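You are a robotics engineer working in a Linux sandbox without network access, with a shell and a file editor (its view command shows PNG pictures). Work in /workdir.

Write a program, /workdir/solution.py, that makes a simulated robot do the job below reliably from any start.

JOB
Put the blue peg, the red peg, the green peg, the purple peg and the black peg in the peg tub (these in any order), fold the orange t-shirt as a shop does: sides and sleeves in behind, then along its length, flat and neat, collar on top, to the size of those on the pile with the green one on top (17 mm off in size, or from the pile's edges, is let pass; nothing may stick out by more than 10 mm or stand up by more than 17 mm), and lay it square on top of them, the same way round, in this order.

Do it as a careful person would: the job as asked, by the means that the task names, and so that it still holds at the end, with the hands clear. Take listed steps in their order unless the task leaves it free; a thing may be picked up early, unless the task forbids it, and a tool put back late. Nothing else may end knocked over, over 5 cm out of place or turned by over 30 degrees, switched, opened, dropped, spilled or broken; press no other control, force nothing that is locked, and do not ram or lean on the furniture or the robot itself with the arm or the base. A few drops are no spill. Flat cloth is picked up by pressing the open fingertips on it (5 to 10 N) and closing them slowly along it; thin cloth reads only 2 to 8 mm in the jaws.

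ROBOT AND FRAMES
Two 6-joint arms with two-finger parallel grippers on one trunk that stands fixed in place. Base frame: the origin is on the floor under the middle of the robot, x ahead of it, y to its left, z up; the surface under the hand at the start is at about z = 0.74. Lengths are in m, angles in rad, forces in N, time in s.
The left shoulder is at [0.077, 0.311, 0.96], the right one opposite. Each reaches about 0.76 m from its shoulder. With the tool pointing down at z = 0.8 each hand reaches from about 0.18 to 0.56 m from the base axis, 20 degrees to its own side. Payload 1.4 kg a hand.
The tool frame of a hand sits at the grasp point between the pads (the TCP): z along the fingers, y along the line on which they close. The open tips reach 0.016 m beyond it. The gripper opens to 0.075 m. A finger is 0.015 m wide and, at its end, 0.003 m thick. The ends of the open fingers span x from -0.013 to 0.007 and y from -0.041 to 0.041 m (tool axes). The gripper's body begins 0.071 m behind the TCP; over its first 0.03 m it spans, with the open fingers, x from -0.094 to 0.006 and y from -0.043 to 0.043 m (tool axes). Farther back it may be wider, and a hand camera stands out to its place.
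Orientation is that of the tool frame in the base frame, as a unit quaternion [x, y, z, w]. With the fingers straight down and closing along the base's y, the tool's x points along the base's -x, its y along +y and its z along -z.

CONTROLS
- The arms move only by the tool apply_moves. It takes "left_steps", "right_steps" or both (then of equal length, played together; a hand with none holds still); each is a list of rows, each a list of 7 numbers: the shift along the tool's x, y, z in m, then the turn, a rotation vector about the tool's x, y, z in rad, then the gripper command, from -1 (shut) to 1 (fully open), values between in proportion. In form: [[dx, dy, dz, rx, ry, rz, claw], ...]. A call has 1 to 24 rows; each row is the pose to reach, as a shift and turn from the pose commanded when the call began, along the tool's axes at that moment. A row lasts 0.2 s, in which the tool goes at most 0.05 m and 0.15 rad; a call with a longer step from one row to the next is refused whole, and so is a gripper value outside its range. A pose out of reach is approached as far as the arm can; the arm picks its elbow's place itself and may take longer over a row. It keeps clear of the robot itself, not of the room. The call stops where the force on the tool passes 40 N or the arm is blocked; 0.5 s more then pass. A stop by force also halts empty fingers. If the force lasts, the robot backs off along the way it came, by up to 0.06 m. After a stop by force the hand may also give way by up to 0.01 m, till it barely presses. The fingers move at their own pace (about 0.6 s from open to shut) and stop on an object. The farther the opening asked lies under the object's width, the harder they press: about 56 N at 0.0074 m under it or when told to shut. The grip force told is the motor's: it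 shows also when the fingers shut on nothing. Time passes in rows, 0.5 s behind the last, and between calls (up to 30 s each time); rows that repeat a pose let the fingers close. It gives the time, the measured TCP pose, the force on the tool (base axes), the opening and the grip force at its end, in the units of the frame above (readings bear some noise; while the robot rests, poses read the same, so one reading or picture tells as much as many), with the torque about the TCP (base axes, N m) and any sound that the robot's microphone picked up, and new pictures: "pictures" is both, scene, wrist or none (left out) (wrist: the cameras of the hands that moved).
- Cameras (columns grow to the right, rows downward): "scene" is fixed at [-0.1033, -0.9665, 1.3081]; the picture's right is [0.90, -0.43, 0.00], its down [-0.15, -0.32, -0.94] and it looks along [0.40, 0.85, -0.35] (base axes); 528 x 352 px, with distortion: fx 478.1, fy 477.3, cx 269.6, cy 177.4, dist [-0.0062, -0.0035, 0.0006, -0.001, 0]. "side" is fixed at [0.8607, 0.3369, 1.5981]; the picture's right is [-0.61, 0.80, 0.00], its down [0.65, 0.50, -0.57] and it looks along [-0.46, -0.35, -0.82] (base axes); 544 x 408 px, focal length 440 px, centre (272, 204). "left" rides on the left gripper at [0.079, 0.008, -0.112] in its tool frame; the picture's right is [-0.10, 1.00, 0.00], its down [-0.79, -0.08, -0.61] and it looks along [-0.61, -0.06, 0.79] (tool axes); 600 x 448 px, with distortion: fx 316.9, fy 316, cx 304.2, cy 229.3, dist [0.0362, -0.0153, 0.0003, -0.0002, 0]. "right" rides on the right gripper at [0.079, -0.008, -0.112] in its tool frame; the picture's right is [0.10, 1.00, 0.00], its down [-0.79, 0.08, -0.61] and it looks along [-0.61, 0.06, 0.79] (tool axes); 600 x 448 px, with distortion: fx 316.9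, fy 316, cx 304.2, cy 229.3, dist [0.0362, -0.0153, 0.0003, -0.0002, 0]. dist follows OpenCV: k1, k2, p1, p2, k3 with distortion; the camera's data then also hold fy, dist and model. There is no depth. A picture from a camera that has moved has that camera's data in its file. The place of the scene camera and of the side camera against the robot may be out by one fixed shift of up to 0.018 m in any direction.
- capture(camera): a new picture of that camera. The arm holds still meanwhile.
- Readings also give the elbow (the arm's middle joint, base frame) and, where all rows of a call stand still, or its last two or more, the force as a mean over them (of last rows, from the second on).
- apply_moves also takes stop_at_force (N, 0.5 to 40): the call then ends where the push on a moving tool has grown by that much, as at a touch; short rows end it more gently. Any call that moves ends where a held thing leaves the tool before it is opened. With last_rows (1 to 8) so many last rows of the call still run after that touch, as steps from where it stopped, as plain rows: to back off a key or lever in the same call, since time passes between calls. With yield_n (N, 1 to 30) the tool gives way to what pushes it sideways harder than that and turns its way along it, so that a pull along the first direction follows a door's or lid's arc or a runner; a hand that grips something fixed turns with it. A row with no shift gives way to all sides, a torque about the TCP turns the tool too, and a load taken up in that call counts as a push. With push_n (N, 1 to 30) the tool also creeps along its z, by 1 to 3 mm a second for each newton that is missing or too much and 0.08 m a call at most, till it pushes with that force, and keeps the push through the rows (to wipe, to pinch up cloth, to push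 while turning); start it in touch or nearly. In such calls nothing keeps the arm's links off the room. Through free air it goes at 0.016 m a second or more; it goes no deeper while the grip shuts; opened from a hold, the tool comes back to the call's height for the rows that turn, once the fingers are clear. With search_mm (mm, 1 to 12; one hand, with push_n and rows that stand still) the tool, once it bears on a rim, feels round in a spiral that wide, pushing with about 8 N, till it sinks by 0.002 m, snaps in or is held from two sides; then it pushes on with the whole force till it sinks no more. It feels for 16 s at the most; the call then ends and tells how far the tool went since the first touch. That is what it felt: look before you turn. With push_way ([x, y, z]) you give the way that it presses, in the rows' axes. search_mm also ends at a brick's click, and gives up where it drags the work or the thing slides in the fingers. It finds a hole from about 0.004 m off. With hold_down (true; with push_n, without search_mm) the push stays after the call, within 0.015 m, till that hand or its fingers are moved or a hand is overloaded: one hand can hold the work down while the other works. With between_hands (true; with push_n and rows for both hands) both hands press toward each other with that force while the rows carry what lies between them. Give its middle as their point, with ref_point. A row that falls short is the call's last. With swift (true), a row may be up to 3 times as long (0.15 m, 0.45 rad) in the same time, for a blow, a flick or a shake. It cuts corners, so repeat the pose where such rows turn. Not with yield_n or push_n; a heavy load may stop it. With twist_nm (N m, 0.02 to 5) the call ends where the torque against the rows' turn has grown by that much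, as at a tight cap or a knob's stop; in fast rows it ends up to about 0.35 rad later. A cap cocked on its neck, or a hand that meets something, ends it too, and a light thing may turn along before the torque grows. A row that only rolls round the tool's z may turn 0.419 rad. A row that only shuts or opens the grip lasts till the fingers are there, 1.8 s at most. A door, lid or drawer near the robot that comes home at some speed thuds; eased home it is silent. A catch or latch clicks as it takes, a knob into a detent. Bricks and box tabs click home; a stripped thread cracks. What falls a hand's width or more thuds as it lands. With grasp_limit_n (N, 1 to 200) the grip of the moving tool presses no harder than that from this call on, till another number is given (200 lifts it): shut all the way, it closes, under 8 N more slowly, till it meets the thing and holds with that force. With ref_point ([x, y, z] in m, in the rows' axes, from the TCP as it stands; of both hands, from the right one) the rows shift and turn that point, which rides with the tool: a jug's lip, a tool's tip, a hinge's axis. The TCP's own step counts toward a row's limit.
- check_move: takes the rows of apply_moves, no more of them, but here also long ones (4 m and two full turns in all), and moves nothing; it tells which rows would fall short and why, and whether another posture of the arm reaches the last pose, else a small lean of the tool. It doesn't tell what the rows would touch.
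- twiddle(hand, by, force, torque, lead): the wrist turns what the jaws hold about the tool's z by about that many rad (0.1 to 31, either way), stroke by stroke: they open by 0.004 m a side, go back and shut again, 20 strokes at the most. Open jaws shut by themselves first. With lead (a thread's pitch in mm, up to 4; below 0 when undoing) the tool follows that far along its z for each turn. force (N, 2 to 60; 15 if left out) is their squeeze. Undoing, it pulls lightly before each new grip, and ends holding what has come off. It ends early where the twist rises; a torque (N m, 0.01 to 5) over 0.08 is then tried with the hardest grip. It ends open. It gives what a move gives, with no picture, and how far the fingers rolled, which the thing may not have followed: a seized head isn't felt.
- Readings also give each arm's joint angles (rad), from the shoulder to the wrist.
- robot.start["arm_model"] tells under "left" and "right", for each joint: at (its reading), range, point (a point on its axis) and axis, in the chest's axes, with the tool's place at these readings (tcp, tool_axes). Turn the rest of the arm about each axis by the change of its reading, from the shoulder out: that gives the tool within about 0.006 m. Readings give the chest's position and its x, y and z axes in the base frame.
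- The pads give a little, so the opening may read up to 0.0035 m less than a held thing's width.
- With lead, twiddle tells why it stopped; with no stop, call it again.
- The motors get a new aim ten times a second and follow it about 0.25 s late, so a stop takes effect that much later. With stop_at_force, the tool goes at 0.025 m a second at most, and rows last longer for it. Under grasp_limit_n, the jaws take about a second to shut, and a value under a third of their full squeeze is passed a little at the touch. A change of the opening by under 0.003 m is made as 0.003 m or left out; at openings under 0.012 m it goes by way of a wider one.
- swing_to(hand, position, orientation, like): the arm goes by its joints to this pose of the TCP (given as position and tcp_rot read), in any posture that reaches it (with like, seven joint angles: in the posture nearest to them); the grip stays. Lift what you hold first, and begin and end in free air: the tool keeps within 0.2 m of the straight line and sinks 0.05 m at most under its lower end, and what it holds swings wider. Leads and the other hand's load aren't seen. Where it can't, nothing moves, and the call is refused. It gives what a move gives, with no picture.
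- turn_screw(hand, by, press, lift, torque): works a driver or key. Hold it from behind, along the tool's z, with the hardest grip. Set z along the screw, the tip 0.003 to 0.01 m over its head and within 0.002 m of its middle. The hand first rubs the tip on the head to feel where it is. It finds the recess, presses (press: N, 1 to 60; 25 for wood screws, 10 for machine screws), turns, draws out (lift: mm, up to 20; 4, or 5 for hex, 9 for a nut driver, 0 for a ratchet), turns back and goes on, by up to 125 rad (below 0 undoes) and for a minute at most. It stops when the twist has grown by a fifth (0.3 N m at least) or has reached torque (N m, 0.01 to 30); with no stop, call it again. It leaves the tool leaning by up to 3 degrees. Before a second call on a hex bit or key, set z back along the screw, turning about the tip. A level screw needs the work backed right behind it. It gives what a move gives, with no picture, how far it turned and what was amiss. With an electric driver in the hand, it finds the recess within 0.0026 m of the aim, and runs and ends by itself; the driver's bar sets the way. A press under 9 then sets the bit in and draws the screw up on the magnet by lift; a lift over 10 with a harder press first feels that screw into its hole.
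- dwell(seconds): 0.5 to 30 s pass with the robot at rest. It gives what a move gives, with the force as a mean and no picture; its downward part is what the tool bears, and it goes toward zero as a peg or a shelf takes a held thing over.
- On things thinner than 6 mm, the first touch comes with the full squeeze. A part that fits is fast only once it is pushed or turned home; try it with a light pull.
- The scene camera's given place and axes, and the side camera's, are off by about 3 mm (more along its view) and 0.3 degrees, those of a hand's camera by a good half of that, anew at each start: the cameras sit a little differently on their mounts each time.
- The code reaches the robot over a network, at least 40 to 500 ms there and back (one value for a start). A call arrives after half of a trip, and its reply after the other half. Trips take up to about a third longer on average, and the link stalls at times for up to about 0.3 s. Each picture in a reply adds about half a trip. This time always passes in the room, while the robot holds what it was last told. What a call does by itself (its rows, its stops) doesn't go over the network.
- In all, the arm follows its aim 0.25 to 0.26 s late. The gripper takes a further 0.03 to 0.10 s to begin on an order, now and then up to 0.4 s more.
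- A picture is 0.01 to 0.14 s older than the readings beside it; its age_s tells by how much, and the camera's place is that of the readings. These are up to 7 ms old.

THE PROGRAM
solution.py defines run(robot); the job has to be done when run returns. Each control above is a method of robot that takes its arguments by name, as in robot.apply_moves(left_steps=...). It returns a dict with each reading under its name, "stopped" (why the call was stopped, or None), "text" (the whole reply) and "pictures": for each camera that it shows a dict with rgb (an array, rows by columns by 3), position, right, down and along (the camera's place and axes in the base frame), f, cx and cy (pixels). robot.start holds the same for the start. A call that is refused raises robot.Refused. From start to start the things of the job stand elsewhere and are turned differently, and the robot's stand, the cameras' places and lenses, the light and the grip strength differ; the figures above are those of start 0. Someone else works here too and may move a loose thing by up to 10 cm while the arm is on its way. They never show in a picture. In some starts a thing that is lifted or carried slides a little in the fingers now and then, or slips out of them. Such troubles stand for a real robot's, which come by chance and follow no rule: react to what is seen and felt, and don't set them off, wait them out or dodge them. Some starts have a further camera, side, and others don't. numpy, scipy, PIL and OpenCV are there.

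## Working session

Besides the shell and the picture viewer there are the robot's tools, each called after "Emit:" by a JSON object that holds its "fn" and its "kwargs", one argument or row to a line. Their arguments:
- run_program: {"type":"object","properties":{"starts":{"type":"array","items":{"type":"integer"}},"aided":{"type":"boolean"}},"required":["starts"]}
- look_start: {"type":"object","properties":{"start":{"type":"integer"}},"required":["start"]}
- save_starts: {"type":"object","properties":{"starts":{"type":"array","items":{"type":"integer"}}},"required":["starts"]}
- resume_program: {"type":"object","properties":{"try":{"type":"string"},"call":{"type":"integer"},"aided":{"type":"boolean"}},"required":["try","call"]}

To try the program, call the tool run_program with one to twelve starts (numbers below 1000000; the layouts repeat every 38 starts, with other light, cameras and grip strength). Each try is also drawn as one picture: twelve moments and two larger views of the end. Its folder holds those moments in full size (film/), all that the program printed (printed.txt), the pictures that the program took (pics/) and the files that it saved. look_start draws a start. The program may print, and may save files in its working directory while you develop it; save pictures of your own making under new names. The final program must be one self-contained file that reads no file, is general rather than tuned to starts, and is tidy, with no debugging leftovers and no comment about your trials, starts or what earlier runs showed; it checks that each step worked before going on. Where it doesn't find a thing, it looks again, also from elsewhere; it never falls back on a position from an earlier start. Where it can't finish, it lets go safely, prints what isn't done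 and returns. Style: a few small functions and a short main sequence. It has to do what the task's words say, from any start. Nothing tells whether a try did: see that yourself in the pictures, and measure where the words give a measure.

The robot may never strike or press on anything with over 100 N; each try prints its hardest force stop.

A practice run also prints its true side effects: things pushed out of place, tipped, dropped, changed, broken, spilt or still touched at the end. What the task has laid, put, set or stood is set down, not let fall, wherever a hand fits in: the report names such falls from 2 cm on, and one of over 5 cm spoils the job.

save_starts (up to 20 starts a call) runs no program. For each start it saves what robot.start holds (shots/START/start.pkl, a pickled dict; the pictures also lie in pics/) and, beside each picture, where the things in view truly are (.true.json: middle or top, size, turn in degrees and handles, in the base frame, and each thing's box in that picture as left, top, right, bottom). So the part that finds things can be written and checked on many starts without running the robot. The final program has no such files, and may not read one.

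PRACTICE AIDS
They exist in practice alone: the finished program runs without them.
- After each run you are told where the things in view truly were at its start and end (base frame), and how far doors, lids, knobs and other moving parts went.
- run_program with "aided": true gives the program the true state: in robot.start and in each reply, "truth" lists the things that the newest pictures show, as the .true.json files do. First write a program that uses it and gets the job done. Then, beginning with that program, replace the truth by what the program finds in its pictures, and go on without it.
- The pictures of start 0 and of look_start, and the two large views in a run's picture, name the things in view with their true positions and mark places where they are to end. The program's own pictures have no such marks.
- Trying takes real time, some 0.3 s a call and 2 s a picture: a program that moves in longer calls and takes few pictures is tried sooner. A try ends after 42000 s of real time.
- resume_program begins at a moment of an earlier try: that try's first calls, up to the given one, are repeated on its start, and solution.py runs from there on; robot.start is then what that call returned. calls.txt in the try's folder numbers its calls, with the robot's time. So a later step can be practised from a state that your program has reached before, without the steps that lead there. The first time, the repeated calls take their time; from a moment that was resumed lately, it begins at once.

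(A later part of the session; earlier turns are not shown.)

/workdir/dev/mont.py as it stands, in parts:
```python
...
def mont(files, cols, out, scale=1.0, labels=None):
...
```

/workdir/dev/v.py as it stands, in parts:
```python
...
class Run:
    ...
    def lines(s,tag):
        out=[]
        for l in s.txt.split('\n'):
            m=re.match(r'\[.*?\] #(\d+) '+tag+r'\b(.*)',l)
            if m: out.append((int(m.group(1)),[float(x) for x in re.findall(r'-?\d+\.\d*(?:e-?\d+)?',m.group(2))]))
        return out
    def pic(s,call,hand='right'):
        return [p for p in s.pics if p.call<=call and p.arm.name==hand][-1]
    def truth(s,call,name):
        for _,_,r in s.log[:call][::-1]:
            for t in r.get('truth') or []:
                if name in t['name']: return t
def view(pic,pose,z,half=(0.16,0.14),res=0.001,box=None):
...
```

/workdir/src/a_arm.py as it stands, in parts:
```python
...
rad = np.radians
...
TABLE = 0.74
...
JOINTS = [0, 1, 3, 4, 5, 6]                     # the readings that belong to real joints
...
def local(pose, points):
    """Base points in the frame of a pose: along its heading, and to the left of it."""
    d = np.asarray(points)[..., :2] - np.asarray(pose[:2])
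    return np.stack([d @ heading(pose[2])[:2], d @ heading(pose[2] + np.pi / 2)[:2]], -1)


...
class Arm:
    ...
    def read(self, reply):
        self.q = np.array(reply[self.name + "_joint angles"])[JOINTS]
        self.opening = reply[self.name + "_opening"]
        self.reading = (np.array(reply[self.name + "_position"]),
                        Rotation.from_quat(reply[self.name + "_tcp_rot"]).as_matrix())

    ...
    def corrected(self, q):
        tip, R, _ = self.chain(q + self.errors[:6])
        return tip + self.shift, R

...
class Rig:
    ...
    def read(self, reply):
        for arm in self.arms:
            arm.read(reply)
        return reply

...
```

View /workdir/runs/019_start137/film.png

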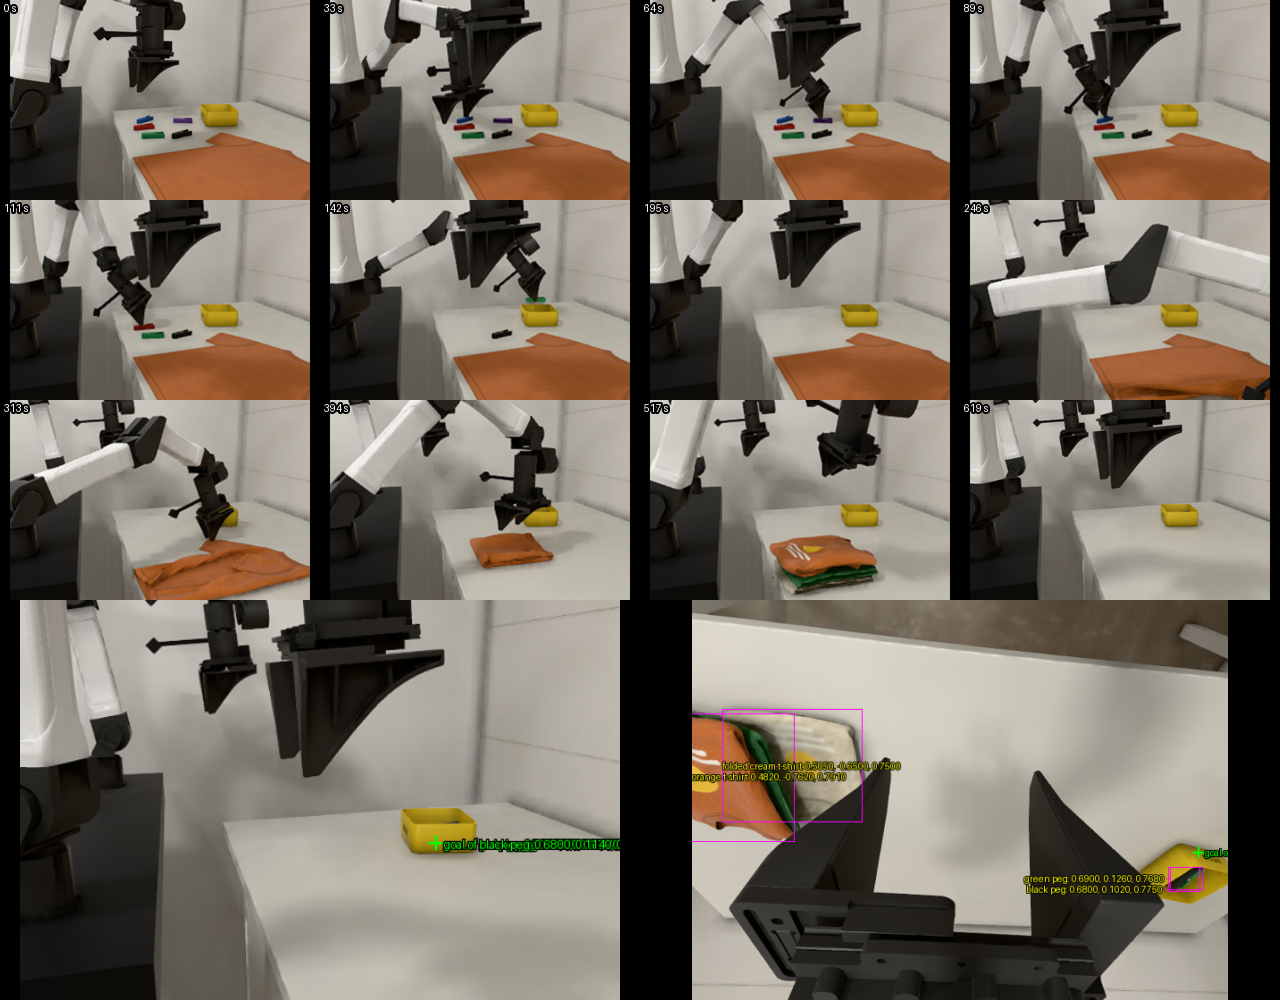

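```bash
cd /workdir; cat dev/ld.py; cat > dev/p1.py <<'E'
exec(open('/workdir/dev/v.py').read())
for d in sorted(glob.glob('/workdir/runs/'+sys.argv[1])):
    r=Run(d.split('/')[-1]); a=r.arms['right']
    P=r.lines('push'); E=r.lines('pushed'); H=r.lines('home'); 
    def z(c):
        rep=[x for _,_,x in r.log[:c] if 'right_opening' in x][-1]; q=np.array(rep['right_joint angles'])[JOINTS]; p,R=a.corrected(q); return p,R,rep
    for c,v in E:
        pc,pv=[x for x in P if x[0]<c][-1]; p0,_,r0=z(c-2); p1,R,r1=z(c-1)
        nxt=[k for k,_ in H if k>c]; k=nxt[0] if nxt else len(r.log)
        T={n:r.truth(k,n+' t-shirt') for n in('cream','green','orange')}
        s=''
        if T['cream'] and T['green']: s='g-c %s'%((np.array(T['green']['centre'][:2])-T['cream']['centre'][:2])*1e3).round()
        if T['orange'] and T['green']: s+=' o-g %s'%((np.array(T['orange']['centre'][:2])-T['green']['centre'][:2])*1e3).round()
        print(r.name,c,'way %.0f'%np.degrees(pv[0]),'at',p1[:2].round(2),'z0 %.0f z1 %.0f'%((p0[2]-TABLE)*1e3,(p1[2]-TABLE)*1e3),'err',v[:3],'tilt %.0f'%np.degrees(np.arccos(-R[2,2])),'F',r1['right_contact_force'],s)
E
python3 dev/p1.py '019*'
```

```text
"""Loads a try's pictures as Picture objects. exec after the solution's code."""
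import pickle, glob, json, os, sys
sys.path.insert(0,'/workdir/dev'); from mont import mont
np.set_printoptions(precision=4,suppress=True,linewidth=190)
def load_run(d):
    if not d.startswith('/'): d=glob.glob('/workdir/runs/'+d)[-1]
    st, log = pickle.load(open(d + '/log.pkl', 'rb'))
    arms = {h: Arm(st, h, {}) for h in ('left', 'right')}
    files = sorted(f for f in glob.glob(d + '/pics/*.png') if not os.path.basename(f).startswith('000'))
    pics = []
    for i, (name, kw, r) in enumerate(log):
        if 'left_joint angles' in r:
            for a in arms.values(): a.read(r)
        if name == 'capture':
            f = files.pop(0); assert kw['camera'] in f, (f, kw)
            if kw['camera'] not in arms: continue
            data = json.load(open(f[:-4] + '.json')); data['rgb'] = cv2.imread(f)[..., ::-1].copy()
            p = Picture(data, arms[kw['camera']]); p.call = i + 1; p.truth = r.get('truth'); p.file = f; p.rgb=data['rgb']
            pics.append(p)
    return st, arms, pics, log
def shirt_of(truth):
    c = np.array([t for t in truth if 'orange' in t['name']][0]['own_corners'])[:, :2]
    v = (c[1] - c[0]) + (c[2] - c[3]); return np.r_[(c[0] + c[1]) / 2, angle(v) - np.pi / 2]
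def load_005(s):
    d = f'/workdir/runs/005_start{s}'; st = pickle.load(open(d + '/start.pkl', 'rb')); L = pickle.load(open(d + '/log.pkl', 'rb'))
    arms = {h: Arm(st, h, {}) for h in ('left', 'right')}; pics = []
    for tag, cmd, r in L:
        for a in arms.values(): a.read(r)
        for h, p in r.get('pictures', {}).items():
            if h in arms: pics.append(Picture(p, arms[h])); pics[-1].truth = r.get('truth'); pics[-1].rgb=p['rgb']
    return st, arms, pics
019_116 304 way -90 at [ 0.37 -0.12] z0 15 z1 13 err [-4.1, -0.8, 4.5] tilt 30 F [-1.4, -1.3, 0.6] g-c [  1. -11.] o-g [ 5. -4.]
019_116 314 way -90 at [ 0.43 -0.22] z0 16 z1 15 err [0.7, 1.1, 3.8] tilt 30 F [-3.1, -1.8, 1.9] g-c [ 1. -3.] o-g [ 3. -8.]
019_116 325 way -90 at [ 0.41 -0.33] z0 14 z1 14 err [-4.3, -1.9, 0.5] tilt 30 F [-3.8, -0.2, 1.5] g-c [ 0. -8.] o-g [ 4. -7.]
019_117 328 way -90 at [ 0.37 -0.12] z0 10 z1 12 err [-0.8, -3.2, 7.8] tilt 30 F [-0.6, -0.3, -1.9] g-c [  4. -10.] o-g [-1. -7.]
019_117 337 way -90 at [ 0.36 -0.33] z0 14 z1 13 err [-4.5, -0.2, -0.6] tilt 45 F [-2.2, 1.0, 1.7] g-c [ 5. -6.] o-g [ 0. -7.]
019_117 344 way 0 at [ 0.35 -0.64] z0 45 z1 16 err [-0.5, -1.8, 4.7] tilt 30 F [-1.2, -1.2, 2.4] g-c [ 9. -4.] o-g [ 1. -6.]
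019_118 310 way -90 at [ 0.37 -0.12] z0 14 z1 11 err [-1.6, 1.8, -4.5] tilt 30 F [3.4, 3.8, -1.2] g-c [ 0. -9.] o-g [ 5. -5.]
019_118 320 way -90 at [ 0.4  -0.26] z0 13 z1 13 err [-4.8, -1.3, -6.5] tilt 30 F [-2.8, -0.5, 1.6] g-c [-1. -9.] o-g [ 5. -5.]
019_118 329 way -90 at [ 0.4  -0.36] z0 14 z1 14 err [2.0, -1.5, 4.3] tilt 45 F [-3.2, -0.1, 1.6] g-c [3. 0.] o-g [ 7. -6.]
019_123 310 way -90 at [ 0.38 -0.13] z0 13 z1 11 err [-10.4, -3.8, -6.3] tilt 30 F [-1.1, -0.4, 0.8] g-c [ 1. -9.] o-g [-5. -5.]
019_123 321 way -90 at [ 0.4  -0.21] z0 12 z1 13 err [-3.3, 2.0, -4.7] tilt 30 F [-0.1, 0.1, -1.8] g-c [-1. -9.] o-g [-5. -5.]
019_123 330 way -90 at [ 0.44 -0.42] z0 13 z1 15 err [1.6, -0.6, 5.1] tilt 45 F [-2.4, 1.1, 1.3] g-c [ 1. -8.] o-g [-4. -7.]
019_123 337 way -90 at [ 0.5  -0.54] z0 42 z1 16 err [5.9, -0.5, 12.1] tilt 45 F [-3.9, 2.5, 1.2] g-c [  0. -13.] o-g [-6. -8.]
019_126 316 way -90 at [ 0.41 -0.11] z0 11 z1 13 err [4.3, 1.1, 8.2] tilt 30 F [-0.6, -0.8, -2.1] g-c [ -1. -17.] o-g [-5.  1.]
019_126 327 way -90 at [ 0.37 -0.26] z0 14 z1 13 err [-1.5, -5.6, 8.8] tilt 30 F [-3.0, -0.4, 1.1] g-c [  3. -12.] o-g [-6. -2.]
019_127 338 way -90 at [ 0.34 -0.19] z0 17 z1 12 err [-9.3, -4.8, -4.5] tilt 30 F [-3.0, -1.7, 1.8] g-c [ 0. -8.] o-g [ 2. -1.]
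019_127 349 way -90 at [ 0.37 -0.29] z0 14 z1 14 err [-2.4, -3.7, 0.9] tilt 30 F [-3.0, -2.6, 1.4] g-c [-1. -7.] o-g [ 2. -1.]
019_127 358 way -90 at [ 0.39 -0.35] z0 15 z1 14 err [1.5, 0.3, 4.8] tilt 45 F [-2.1, 0.0, 1.6] g-c [ -1. -10.] o-g [ 2. -4.]
019_127 366 way -90 at [ 0.43 -0.49] z0 15 z1 16 err [1.2, 0.3, 5.8] tilt 45 F [-3.1, 0.7, 1.4] g-c [ -1. -12.] o-g [ 2. -4.]
019_130 305 way -90 at [ 0.41 -0.11] z0 10 z1 14 err [7.7, 3.3, 5.7] tilt 30 F [-0.5, 0.6, -2.7] g-c [  1. -12.] o-g [-2. -6.]
019_130 316 way -90 at [ 0.37 -0.25] z0 13 z1 13 err [0.2, -4.2, 6.6] tilt 30 F [-3.9, -0.9, 0.9] g-c [  4. -18.] o-g [ 0. -6.]
019_130 325 way -90 at [ 0.28 -0.44] z0 12 z1 14 err [-0.7, 1.3, -1.3] tilt 45 F [-0.2, 1.7, -1.4] g-c [ 8. -7.] o-g [ 2. -6.]
019_130 335 way 0 at [ 0.24 -0.77] z0 22 z1 20 err [2.0, -2.1, 7.2] tilt 15 F [-0.3, -0.3, 1.2] g-c [37. -3.] o-g [ 3. -6.]
019_136 330 way -90 at [ 0.39 -0.14] z0 12 z1 12 err [-3.6, 0.9, -6.3] tilt 30 F [-2.0, -1.5, 1.5] g-c [1. 2.] o-g [-3. -8.]
019_136 342 way -90 at [ 0.38 -0.35] z0 13 z1 16 err [-0.4, -4.6, 3.0] tilt 30 F [-1.6, -0.3, -1.5] g-c [ 0. -5.] o-g [ -3. -10.]
019_136 351 way -90 at [ 0.34 -0.49] z0 14 z1 14 err [0.4, -0.8, 3.9] tilt 45 F [-1.8, 1.2, 2.2] g-c [ 1. -7.] o-g [  0. -11.]
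019_137 303 way -90 at [ 0.37 -0.12] z0 15 z1 13 err [-9.6, -3.2, -6.7] tilt 29 F [-2.3, -1.7, 1.5] g-c [ 0. -8.] o-g [-18.  -4.]
019_137 313 way -90 at [ 0.39 -0.23] z0 14 z1 13 err [-1.0, -2.1, 2.8] tilt 30 F [-2.4, -0.8, 1.4] g-c [  2. -14.] o-g [-19.  -6.]
019_137 323 way -90 at [ 0.45 -0.39] z0 14 z1 14 err [7.5, 0.1, 7.8] tilt 30 F [0.8, 0.2, 2.1] g-c [   5. -113.] o-g [-20.  -8.]
019_137 335 way -90 at [ 0.53 -0.6 ] z0 21 z1 22 err [8.4, -8.9, 7.5] tilt 31 F [0.6, 3.4, 7.0] g-c [  -2. -102.] o-g [-21. -10.]
019_142 325 way -90 at [ 0.37 -0.12] z0 43 z1 14 err [-1.0, -0.8, 2.0] tilt 30 F [0.4, 1.3, 1.0] g-c [-1. -8.] o-g [-10. -11.]
019_142 335 way -90 at [ 0.42 -0.31] z0 14 z1 14 err [2.1, 1.7, 8.3] tilt 30 F [-3.0, -1.2, 1.7] g-c [  2. -11.] o-g [-14. -12.]
019_142 347 way -90 at [ 0.48 -0.54] z0 20 z1 19 err [11.9, -4.1, 12.1] tilt 31 F [-5.3, 4.4, 7.3] g-c [ -1. -16.] o-g [-17.  -7.]
019_142 359 way -90 at [ 0.47 -0.65] z0 23 z1 23 err [5.3, -3.8, 10.3] tilt 31 F [3.5, 2.7, 9.2] g-c [ -2. -18.] o-g [-17.  -7.]
```

```bash
cd /workdir; python3 dev/p1.py '017*' | cut -c1-170
```

```text
017_100 301 way 23 at [ 0.45 -0.36] z0 11 z1 7 err [1.7, 2.6, 2.4] tilt 29 F [-4.0, 0.6, 0.6] g-c [ 0. -1.] o-g [-3.  1.]
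017_101 325 way 22 at [ 0.41 -0.39] z0 11 z1 7 err [-10.3, -2.2, -4.8] tilt 30 F [2.9, 1.0, -2.5] g-c [ 1. -4.] o-g [7. 6.]
017_101 335 way 26 at [ 0.37 -0.39] z0 8 z1 11 err [5.6, -4.0, 8.7] tilt 46 F [0.5, 1.2, 2.1] g-c [ 5. -1.] o-g [7. 5.]
017_103 304 way 22 at [ 0.39 -0.38] z0 13 z1 19 err [-0.8, -3.2, 7.5] tilt 32 F [1.7, 3.3, 1.2] g-c [  0. -12.] o-g [-4.  2.]
017_103 312 way 24 at [ 0.46 -0.39] z0 8 z1 11 err [6.0, 2.3, 4.1] tilt 45 F [-3.3, -1.3, 0.7] g-c [ 2. -8.] o-g [-4.  1.]
017_109 293 way 23 at [ 0.43 -0.48] z0 9 z1 10 err [-3.7, 2.6, 1.2] tilt 30 F [-4.0, 1.2, 1.6] g-c [ 1. -2.] o-g [-4. -2.]
017_109 304 way 22 at [ 0.35 -0.49] z0 9 z1 10 err [0.5, 4.3, -0.9] tilt 45 F [-3.1, 0.1, 1.2] g-c [0. 0.] o-g [-3. -3.]
017_109 313 way 21 at [ 0.21 -0.8 ] z0 8 z1 10 err [-68.4, -10.6, -2.5] tilt 45 F [0.0, 0.7, 0.5] g-c [8. 1.] o-g [-3. -3.]
017_109 324 way 22 at [ 0.23 -0.81] z0 13 z1 13 err [-65.4, -12.4, -1.1] tilt 45 F [0.7, 7.0, 1.0] g-c [8. 1.] o-g [-3. -3.]
017_109 333 way 22 at [ 0.23 -0.81] z0 9 z1 11 err [-61.7, -5.6, -3.8] tilt 45 F [-0.2, 3.1, 1.4] g-c [8. 1.] o-g [-3. -3.]
017_110 284 way 24 at [ 0.47 -0.36] z0 10 z1 9 err [1.5, 3.9, 1.2] tilt 30 F [-2.0, 0.8, 0.0] g-c [1. 1.] o-g [2. 2.]
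017_110 296 way 25 at [ 0.29 -0.52] z0 8 z1 8 err [-0.2, -0.9, 0.2] tilt 42 F [-0.2, 0.7, 1.5] g-c [1. 1.] o-g [2. 2.]
017_110 309 way 25 at [ 0.29 -0.52] z0 9 z1 10 err [1.0, -0.9, 1.3] tilt 42 F [-1.1, 0.3, 2.7] g-c [1. 1.] o-g [2. 2.]
017_110 322 way 25 at [ 0.29 -0.51] z0 8 z1 8 err [0.5, -0.4, 0.3] tilt 43 F [-0.4, -1.0, 2.3] g-c [1. 1.] o-g [2. 2.]
017_110 335 way 25 at [ 0.29 -0.52] z0 11 z1 11 err [-0.7, -0.1, -0.2] tilt 46 F [-0.4, -0.5, -0.3] g-c [1. 1.] o-g [2. 2.]
017_111 322 way 23 at [ 0.44 -0.38] z0 14 z1 16 err [0.3, -2.1, 6.1] tilt 31 F [-0.7, 1.9, 0.2] g-c [ 1. -6.] o-g [4. 1.]
017_111 330 way 28 at [ 0.44 -0.39] z0 10 z1 10 err [-0.4, 1.0, 2.9] tilt 45 F [-4.3, -1.7, 0.6] g-c [ -1. -12.] o-g [5. 2.]
017_77 335 way 22 at [ 0.42 -0.39] z0 14 z1 13 err [4.1, -1.5, 0.6] tilt 33 F [3.4, 3.7, 0.5] g-c [ 0. -1.] o-g [-10.  -4.]
017_77 343 way 23 at [ 0.39 -0.39] z0 11 z1 10 err [5.3, 0.9, -2.4] tilt 45 F [3.2, 0.6, 0.9] g-c [-1. -6.] o-g [-10.  -2.]
017_77 354 way 23 at [ 0.23 -0.55] z0 14 z1 14 err [-0.2, -0.5, 0.3] tilt 43 F [0.4, 1.1, 1.6] g-c [ 3. -7.] o-g [-10.  -1.]
017_86 314 way 22 at [ 0.38 -0.39] z0 12 z1 13 err [-5.9, -3.0, 0.7] tilt 32 F [2.0, 2.5, -0.2] g-c [-2. -7.] o-g [-10.   8.]
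017_86 322 way 25 at [ 0.4  -0.35] z0 7 z1 10 err [0.0, 2.4, -3.5] tilt 45 F [2.0, 0.5, -0.7] g-c [ 0. -5.] o-g [-12.   6.]
017_93 314 way 23 at [ 0.42 -0.37] z0 11 z1 6 err [-3.7, 3.3, -7.8] tilt 29 F [3.3, 2.5, -1.8] g-c [0. 2.] o-g [4. 1.]
017_93 324 way 21 at [ 0.34 -0.37] z0 11 z1 11 err [5.0, 0.3, -0.9] tilt 45 F [1.3, -0.2, -0.1] g-c [-1.  0.] o-g [5. 1.]
017_93 333 way 22 at [ 0.23 -0.69] z0 9 z1 10 err [-67.7, -8.6, -4.6] tilt 45 F [0.1, -1.6, 0.4] g-c [7. 4.] o-g [5. 0.]
017_93 342 way 26 at [ 0.29 -0.69] z0 9 z1 12 err [-1.0, 1.5, -0.5] tilt 45 F [0.1, 2.0, 1.4] g-c [6. 3.] o-g [5. 1.]
017_97 370 way 22 at [ 0.41 -0.39] z0 9 z1 4 err [-6.7, 2.8, -10.0] tilt 30 F [3.9, 3.0, -1.5] g-c [1. 3.] o-g [ 0. 10.]
017_97 380 way 22 at [ 0.33 -0.39] z0 8 z1 10 err [2.7, -0.6, -3.2] tilt 45 F [0.8, 0.1, -1.1] g-c [-1. -5.] o-g [-1. 10.]
```

```bash
cd /workdir; cat > dev/p2.py <<'E'
exec(open('/workdir/dev/v.py').read())
F=[];L=[]
for d in sorted(glob.glob('/workdir/runs/'+sys.argv[1])):
    r=Run(d.split('/')[-1]); c=r.lines('pile')[0][0]; pic=r.pic(c,'left'); tub=r.truth(c,'tub')
    if tub is None: tub=[t for t in r.st['truth'] if 'tub' in t['name']][0]
    t0=[t for _,_,x in r.log for t in x.get('truth') or [] if 'tub' in t['name']][0]
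    pose=np.r_[tub['centre'][:2],rad(tub.get('yaw',0))]
    print(r.name,'tub moved',((np.array(tub['centre'][:2])-t0['centre'][:2])*1e3).round(),'turn',round(tub.get('yaw',0)-t0.get('yaw',0)),[ (col[:3],*(local(pose,r.truth(c,col+' peg')['centre'])*1e3).round().astype(int).tolist(),int((r.truth(c,col+' peg')['centre'][2]-TABLE)*1e3)) for col in ('blue','red','green','purple','black')])
    F.append(view(pic,pose,0.78,half=(0.11,0.11),res=0.0008)); L.append(r.name)
mont(F,6,'/workdir/dev/a.png',1,L)
E
python3 dev/p2.py '019*'
```

```text
Traceback (most recent call last):
  File "/workdir/dev/p2.py", line 7, in <module>
    pose=np.r_[tub['centre'][:2],rad(tub.get('yaw',0))]
               ~~~^^^^^^^^^^
KeyError: 'centre'
```

View /workdir/dev/a.png

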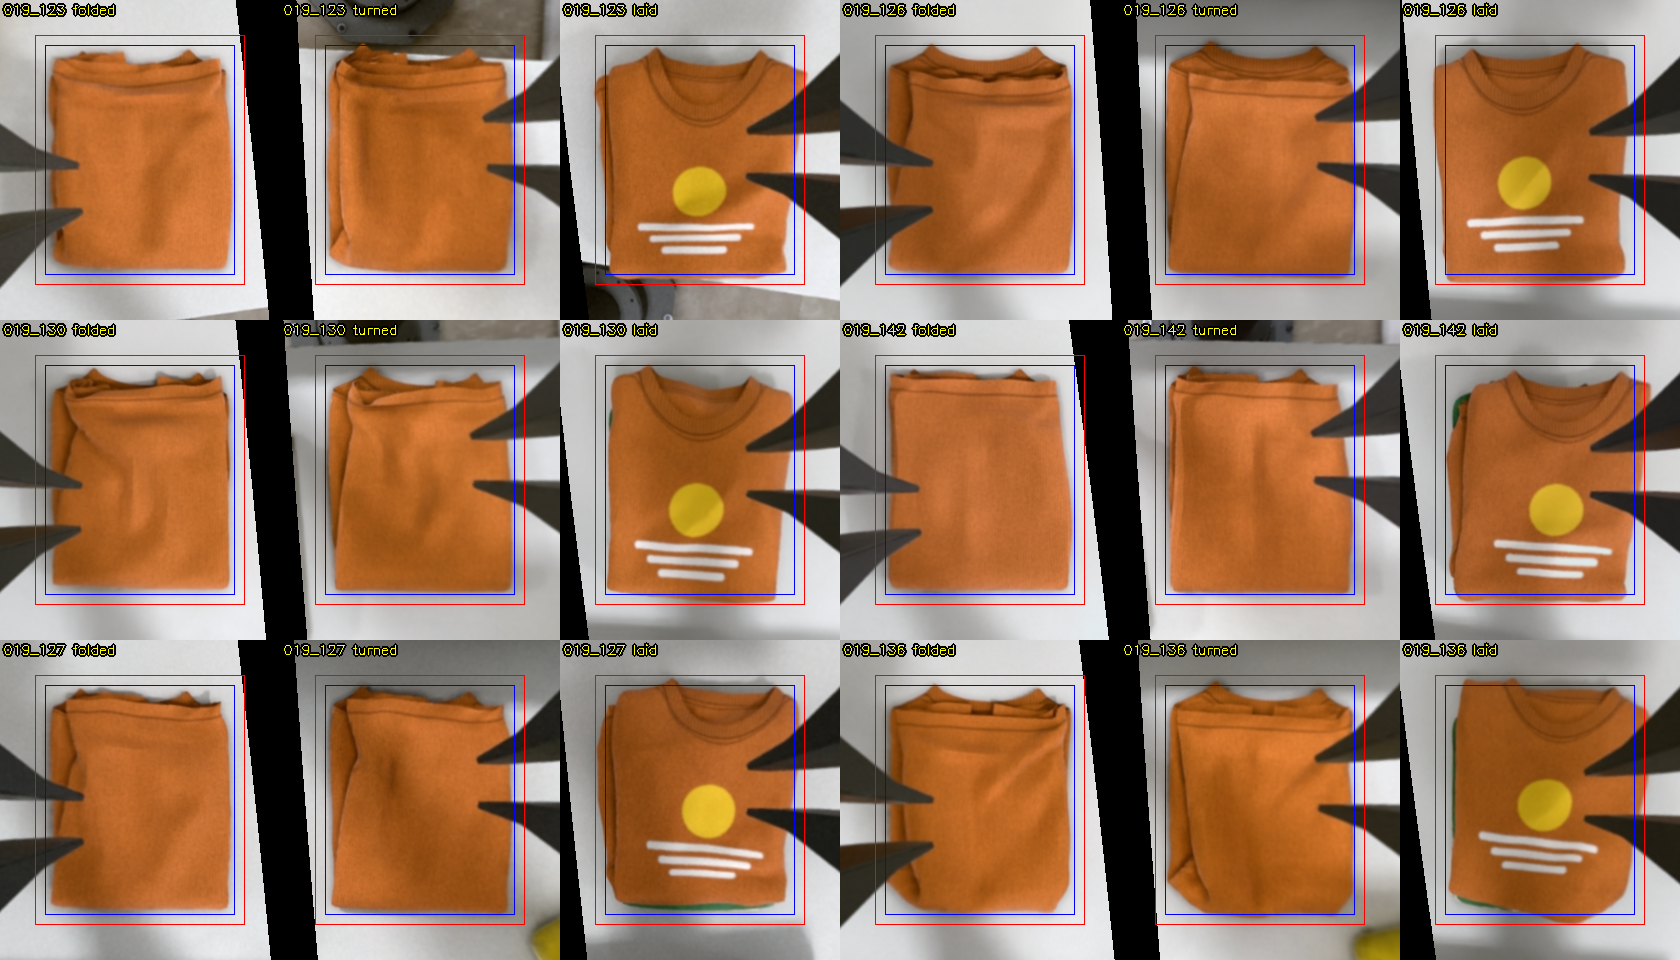

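```bash
cd /workdir; sed -i "s/r.truth(c,'tub')/[t for _,_,x in r.log[:c] for t in x.get('truth') or [] if 'tub' in t['name'] and 'centre' in t][-1]/; s/if 'tub' in t\['name'\]\]\[0\]/if 'tub' in t['name'] and 'centre' in t][0]/g" dev/p2.py; python3 - <<'E'
exec(open('/workdir/dev/v.py').read())
r=Run('019_start123'); c=r.lines('pile')[0][0]
for t in r.st['truth']: print(t)
E
```

```text
{'name': 'blue peg', 'centre': [0.367, 0.115, 0.748], 'size': [0.076, 0.024, 0.016], 'yaw': 11.0, 'tilt': 0, 'foot_top_z': [0.74, 0.756]}
{'name': 'peg tub', 'top': [0.677, 0.026, 0.744], 'size': [0.114, 0.114], 'yaw': 151.0}
{'name': 'red peg', 'centre': [0.354, 0.045, 0.748], 'size': [0.076, 0.024, 0.016], 'yaw': -2.0, 'tilt': 0, 'foot_top_z': [0.74, 0.756]}
{'name': 'green peg', 'centre': [0.368, -0.043, 0.748], 'size': [0.076, 0.024, 0.016], 'yaw': -15.0, 'tilt': 0, 'foot_top_z': [0.74, 0.756]}
{'name': 'purple peg', 'centre': [0.51, 0.109, 0.748], 'size': [0.076, 0.024, 0.016], 'yaw': 6.0, 'tilt': 0, 'foot_top_z': [0.74, 0.756]}
{'name': 'black peg', 'centre': [0.53, -0.066, 0.748], 'size': [0.076, 0.024, 0.016], 'yaw': 7.0, 'tilt': 0, 'foot_top_z': [0.74, 0.756]}
{'name': 'orange t-shirt', 'centre': [0.616, -0.334, 0.742], 'corners': [[0.381, -0.496, 0.742], [0.725, -0.589, 0.743], [0.736, -0.085, 0.743], [0.388, -0.163, 0.742]], 'top_z': 0.75, 'own_corners': [[0.381, -0.496, 0.742], [0.388, -0.163, 0.742], [0.736, -0.085, 0.743], [0.725, -0.589, 0.743]], 'lies_open': 1.0, 'neck': [0.819, -0.339, 0.742]}
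{'name': 'peg tub', 'centre': [0.677, 0.026, 0.77], 'size': [0.125, 0.125, 0.06], 'yaw': -119.0, 'tilt': 0, 'foot_top_z': [0.74, 0.8]}
```

```bash
cd /workdir; python3 dev/p2.py '019*'
```

```text
019_116 tub moved [0. 0.] turn 0 [('blu', -11, 9, 28), ('red', 3, 14, 44), ('gre', 17, 0, 28), ('pur', 23, 15, 12), ('bla', -8, 7, 12)]
019_117 tub moved [0. 0.] turn 0 [('blu', -12, 5, 28), ('red', -3, 1, 44), ('gre', 14, -9, 28), ('pur', 23, -1, 12), ('bla', -8, 10, 12)]
019_118 tub moved [0. 0.] turn 0 [('blu', -52, 15, 15), ('red', 0, 1, 35), ('gre', -6, 6, 15), ('pur', 27, 3, 12), ('bla', -24, -6, 12)]
019_119 tub moved [1. 4.] turn 0 [('blu', -11, 11, 12), ('red', 18, 5, 28), ('gre', -13, 4, 28), ('pur', 22, 10, 12), ('bla', -1, 3, 44)]
019_123 tub moved [-7.  3.] turn 0 [('blu', 47, 11, 20), ('red', -3, 5, 23), ('gre', -21, -4, 12), ('pur', 20, 10, 12), ('bla', 20, 14, 31)]
019_126 tub moved [4. 2.] turn 0 [('blu', -48, 1, 15), ('red', 11, 20, 15), ('gre', -12, 4, 12), ('pur', 34, 5, 12), ('bla', -5, 8, 33)]
019_127 tub moved [1. 0.] turn 1 [('blu', 10, -17, 28), ('red', -6, 22, 12), ('gre', -12, 16, 28), ('pur', 18, -11, 12), ('bla', -3, -4, 44)]
019_130 tub moved [0. 0.] turn 0 [('blu', 7, 6, 31), ('red', -23, 8, 28), ('gre', -16, -3, 12), ('pur', 23, -3, 12), ('bla', 22, -7, 28)]
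019_136 tub moved [0. 0.] turn 0 [('blu', -19, 4, 12), ('red', 12, 20, 22), ('gre', 22, -9, 28), ('pur', 23, -8, 12), ('bla', 4, 0, 41)]
019_137 tub moved [0. 0.] turn 0 [('blu', -15, 8, 12), ('red', 5, 19, 15), ('gre', -14, 7, 28), ('pur', 30, 8, 12), ('bla', 12, 3, 35)]
019_142 tub moved [-1. -2.] turn 1 [('blu', 20, 16, 36), ('red', 14, 5, 15), ('gre', -18, -7, 28), ('pur', 36, 10, 12), ('bla', -19, 1, 12)]
019_144 tub moved [1. 0.] turn 0 [('blu', 5, 1, 49), ('red', 20, 7, 12), ('gre', 10, 20, 33), ('pur', 25, 2, 28), ('bla', -22, 7, 15)]
```

View /workdir/dev/a.png

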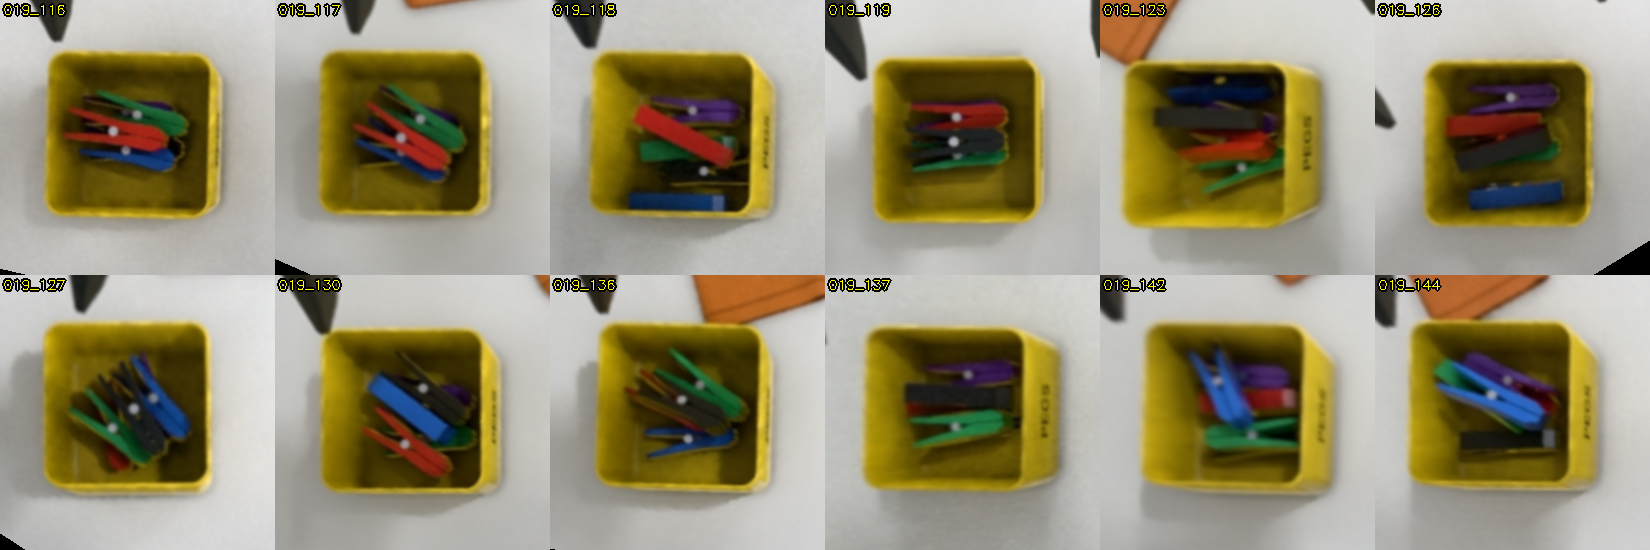

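```bash
cd /workdir; sed -n '/ pile /,$p' runs/019_start144/dev.txt | cut -c1-210; python3 - <<'E'
exec(open('/workdir/dev/v.py').read())
r=Run('019_start144'); last=None
for i,(n,kw,x) in enumerate(r.log):
    for t in x.get('truth') or []:
        if 'tub' in t['name'] and 'centre' in t and t['centre']!=last: last=t['centre']; print(i+1,n,t)
f=sorted(glob.glob(r.d+'/s*.jpg')); mont(f[2:],5,'/workdir/dev/a.png',0.6,[x.split('/')[-1][:-4] for x in f[2:]])
E
```

```text
[206.9|1143] #109 pile [ 0.5908 -0.7047  0.0532] TRUE [0.593, -0.703] -89.0
[219.3|1197] #114 shirt [ 0.3412 -0.2543 -0.0367] [0.0019 0.0009 0.0016] top 0.748
[228.3|1233] #117 slide [-0.03 -0.04  0.  ] edge 0.2922 room 0.0129 0.0388 far 0.043 -0.0006
[237.4|1296] #122 touch err [-0.2 -0.9 -0.1] tilt 0 Fz 7.2 open 0.0749 grip 0.0
[239.5|1419] #123 dragged [-0.003   0.0007 -0.0011] err [ 2.9 -0.7  1.2] tilt 1 Fz 5.1 open 0.0749 grip 0.0
[252.7|1541] #129 shirt [ 0.3128 -0.2873 -0.0242] [0.0016 0.007  0.0125] top 0.747
[257.1|1564] #131 corner -1 [0.    0.166] line 0.082 off [ 0.     -0.0029]
[260.0|1606] #133 touch err [-4.4  2.6  0. ] tilt 4 Fz 9.1 open 0.0339 grip 0.3
[262.2|1740] #134 shut err [-2.   0.3  1.6] tilt 4 Fz 4.3 open 0.0035 grip 6.8
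[264.5|1871] #135 laid err [-6.7  1.4 -0.9] tilt 14 Fz 2.3 open 0.0032 grip 6.2
[270.5|2018] #138 corner -1 [0.3444 0.2615] line 0.088 off [-0.0053  0.0087]
[276.5|2176] #143 touch err [-7.8  2.4  3.2] tilt 19 Fz 15.3 open 0.0336 grip 0.2
[279.1|2311] #144 shut err [-5.3 -5.2  4.9] tilt 20 Fz 7.8 open 0.0021 grip 51.9
[283.4|2545] #145 laid err [-9.1  0.6 -3.3] tilt 28 Fz 3.8 open 0.0021 grip 50.9
[298.4|2691] #151 shirt [ 0.3158 -0.287   0.0273] [0.003  0.0003 0.0516] top 0.764
[298.4|2691] #151 slide [0. 0. 0.] edge 0.2922 room 0.0227 0.0227 far 0.0004 0.0004
[298.4|2691] #151 right edge off [0.0115 0.0034]
[302.9|2712] #153 corner 1 [0.    0.166] line 0.0745 off [ 0.0033 -0.0027]
[307.8|2791] #157 touch err [-0.  -0.2  1.1] tilt 4 Fz 9.8 open 0.0343 grip 0.0
[309.9|2973] #158 shut err [3.2 6.6 2.3] tilt 3 Fz 5.3 open 0.0042 grip 5.7
[312.2|3129] #159 laid err [ 1.  -3.6 -0.5] tilt 14 Fz 1.9 open 0.0024 grip 51.2
[317.9|3242] #162 corner 1 [0.3444 0.2615] line 0.0858 off [-0.0176 -0.0174]
[324.6|3465] #167 touch err [15.1 12.8  8.1] tilt 24 Fz 3.0 open 0.0339 grip 0.1
[326.7|3601] #168 shut err [12.  13.8  9.2] tilt 24 Fz 1.8 open 0.0018 grip 51.4
[331.1|3820] #169 laid err [13.  11.9 17.9] tilt 34 Fz 0.8 open 0.0018 grip 50.9
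[345.1|3929] #175 shirt [ 0.3064 -0.2823  0.0289] [-0.0095  0.0047  0.0016] top 0.768
[345.1|3929] saved strip call 175
[345.1|3929] #175 slide [0.01 0.14 0.  ] edge 0.2922 room 0.1772 0.0402 far 0.0967 -0.002
[355.1|4055] #181 touch err [15.3  2.7  3.3] tilt 4 Fz 4.1 open 0.0749 grip 0.0
[358.4|4206] #182 dragged [-0.0212 -0.0009 -0.0093] err [21.1  0.9  9.4] tilt 9 Fz 1.0 open 0.0749 grip 0.1
[368.4|4269] #187 shirt [ 0.3219 -0.2338  0.1055] [ 0.0055 -0.0915  0.0766] top 0.772
[383.0|4301] #192 shirt [ 0.3229 -0.2296  0.0898] [ 0.0011  0.0042 -0.0156] top 0.772
[383.0|4301] #192 strip [0.091  0.0945 0.0905 0.0945 0.0974] [0.0746 0.0944 0.105  0.0944 0.0795] length [0.0015 0.4441]
[386.5|4310] #194 grip right [ 0.0044 -0.0682] offset [ 0.0029 -0.0005  0.    ]
[391.0|4321] #196 grip left [0.0022 0.0577] offset [ 0.0064 -0.0107  0.    ]
[397.3|4455] #201 touch err [26.1  4.1  6.5] tilt 28 Fz 24.9 open 0.0336 grip 0.0
[397.3|4463] #202 touch err [ 0.9 -2.6  5.4] tilt 26 Fz 8.1 open 0.0339 grip 0.1
[400.5|4556] #204 shut err [33.   4.6  5.9] tilt 28 Fz 11.6 open 0.0042 grip 51.0
[400.5|4563] #205 shut err [-3.1 -6.   6.4] tilt 26 Fz 7.2 open 0.0042 grip 7.5
[403.1|4634] #207 carried True err [18.3  0.5 -0.9] tilt 32 Fz -1.4 open 0.0042 grip 50.8
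[403.1|4641] #208 carried True err [ -4.9  -0.3 -16.6] tilt 27 Fz -2.2 open 0.0038 grip 7.0
[407.1|4740] #210 carried True err [-9.7 -8.  -3.2] tilt 35 Fz -2.5 open 0.0038 grip 50.8
[407.1|4747] #211 carried True err [ -1.8  -4.9 -14.1] tilt 35 Fz -2.7 open 0.0038 grip 7.3
[411.7|4888] #213 carried True err [ 9.9 -3.1 13.4] tilt 27 Fz -0.1 open 0.0038 grip 50.7
[411.7|4898] #214 carried True err [ 1.   1.6 -1.1] tilt 45 Fz -0.5 open 0.0038 grip 6.9
[411.7|4930] #216 base [-0.0384  0.0751] 0.1703 top 0.885
[415.4|5015] #217 carried True err [26.8  2.5 23.4] tilt 26 Fz 0.1 open 0.0038 grip 50.7
[415.4|5023] #218 carried True err [ 3.8 -1.4  4.2] tilt 32 Fz 1.1 open 0.0038 grip 7.0
[427.5|5220] #226 packet [ 0.4459 -0.1815  0.4542] [0.2527 0.1723] fit [0.2348 0.1426] 0.0033 TRUE [0.433, -0.238]  top 0.784
[429.3|5226] #228 packet [ 0.4406 -0.2106  0.6423] [0.2693 0.2042] fit [0.2268 0.1663] 0.0058 TRUE [0.433, -0.238]  top 0.784
[431.0|5233] #230 packet [ 0.4376 -0.2221  0.7885] [0.2769 0.2322] fit [0.2605 0.1733] 0.006 TRUE [0.433, -0.238]  top 0.784
[431.0|5233] #230 NOT DONE ['fold the t-shirt', 'lay it square on the pile'] the folded shirt measures [0.277 0.232] m
[435.9|5244] FINISHED
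1 apply_moves {'name': 'peg tub', 'centre': [0.611, 0.067, 0.77], 'size': [0.125, 0.125, 0.06], 'yaw': -89.0, 'tilt': 0, 'foot_top_z': [0.74, 0.8]}
102 apply_moves {'name': 'peg tub', 'centre': [0.612, 0.067, 0.77], 'size': [0.125, 0.125, 0.06], 'yaw': -89.0, 'tilt': 0, 'foot_top_z': [0.74, 0.8]}
161 apply_moves {'name': 'peg tub', 'centre': [0.621, 0.072, 0.77], 'size': [0.125, 0.125, 0.06], 'yaw': -89.0, 'tilt': 0, 'foot_top_z': [0.74, 0.8]}
162 capture {'name': 'peg tub', 'centre': [0.622, 0.073, 0.77], 'size': [0.125, 0.125, 0.06], 'yaw': -88.0, 'tilt': 0, 'foot_top_z': [0.74, 0.8]}
163 apply_moves {'name': 'peg tub', 'centre': [0.629, 0.053, 0.774], 'size': [0.125, 0.125, 0.06], 'yaw': -78.0, 'tilt': 4, 'foot_top_z': [0.74, 0.808]}
164 apply_moves {'name': 'peg tub', 'centre': [0.634, 0.027, 0.802], 'size': [0.125, 0.125, 0.06], 'yaw': -82.0, 'tilt': 39, 'foot_top_z': [0.74, 0.865]}
165 apply_moves {'name': 'peg tub', 'centre': [0.638, 0.043, 0.77], 'size': [0.125, 0.125, 0.06], 'yaw': -90.0, 'tilt': 0, 'foot_top_z': [0.74, 0.8]}
167 apply_moves {'name': 'peg tub', 'centre': [0.64, 0.045, 0.77], 'size': [0.125, 0.125, 0.06], 'yaw': -91.0, 'tilt': 0, 'foot_top_z': [0.74, 0.8]}
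```

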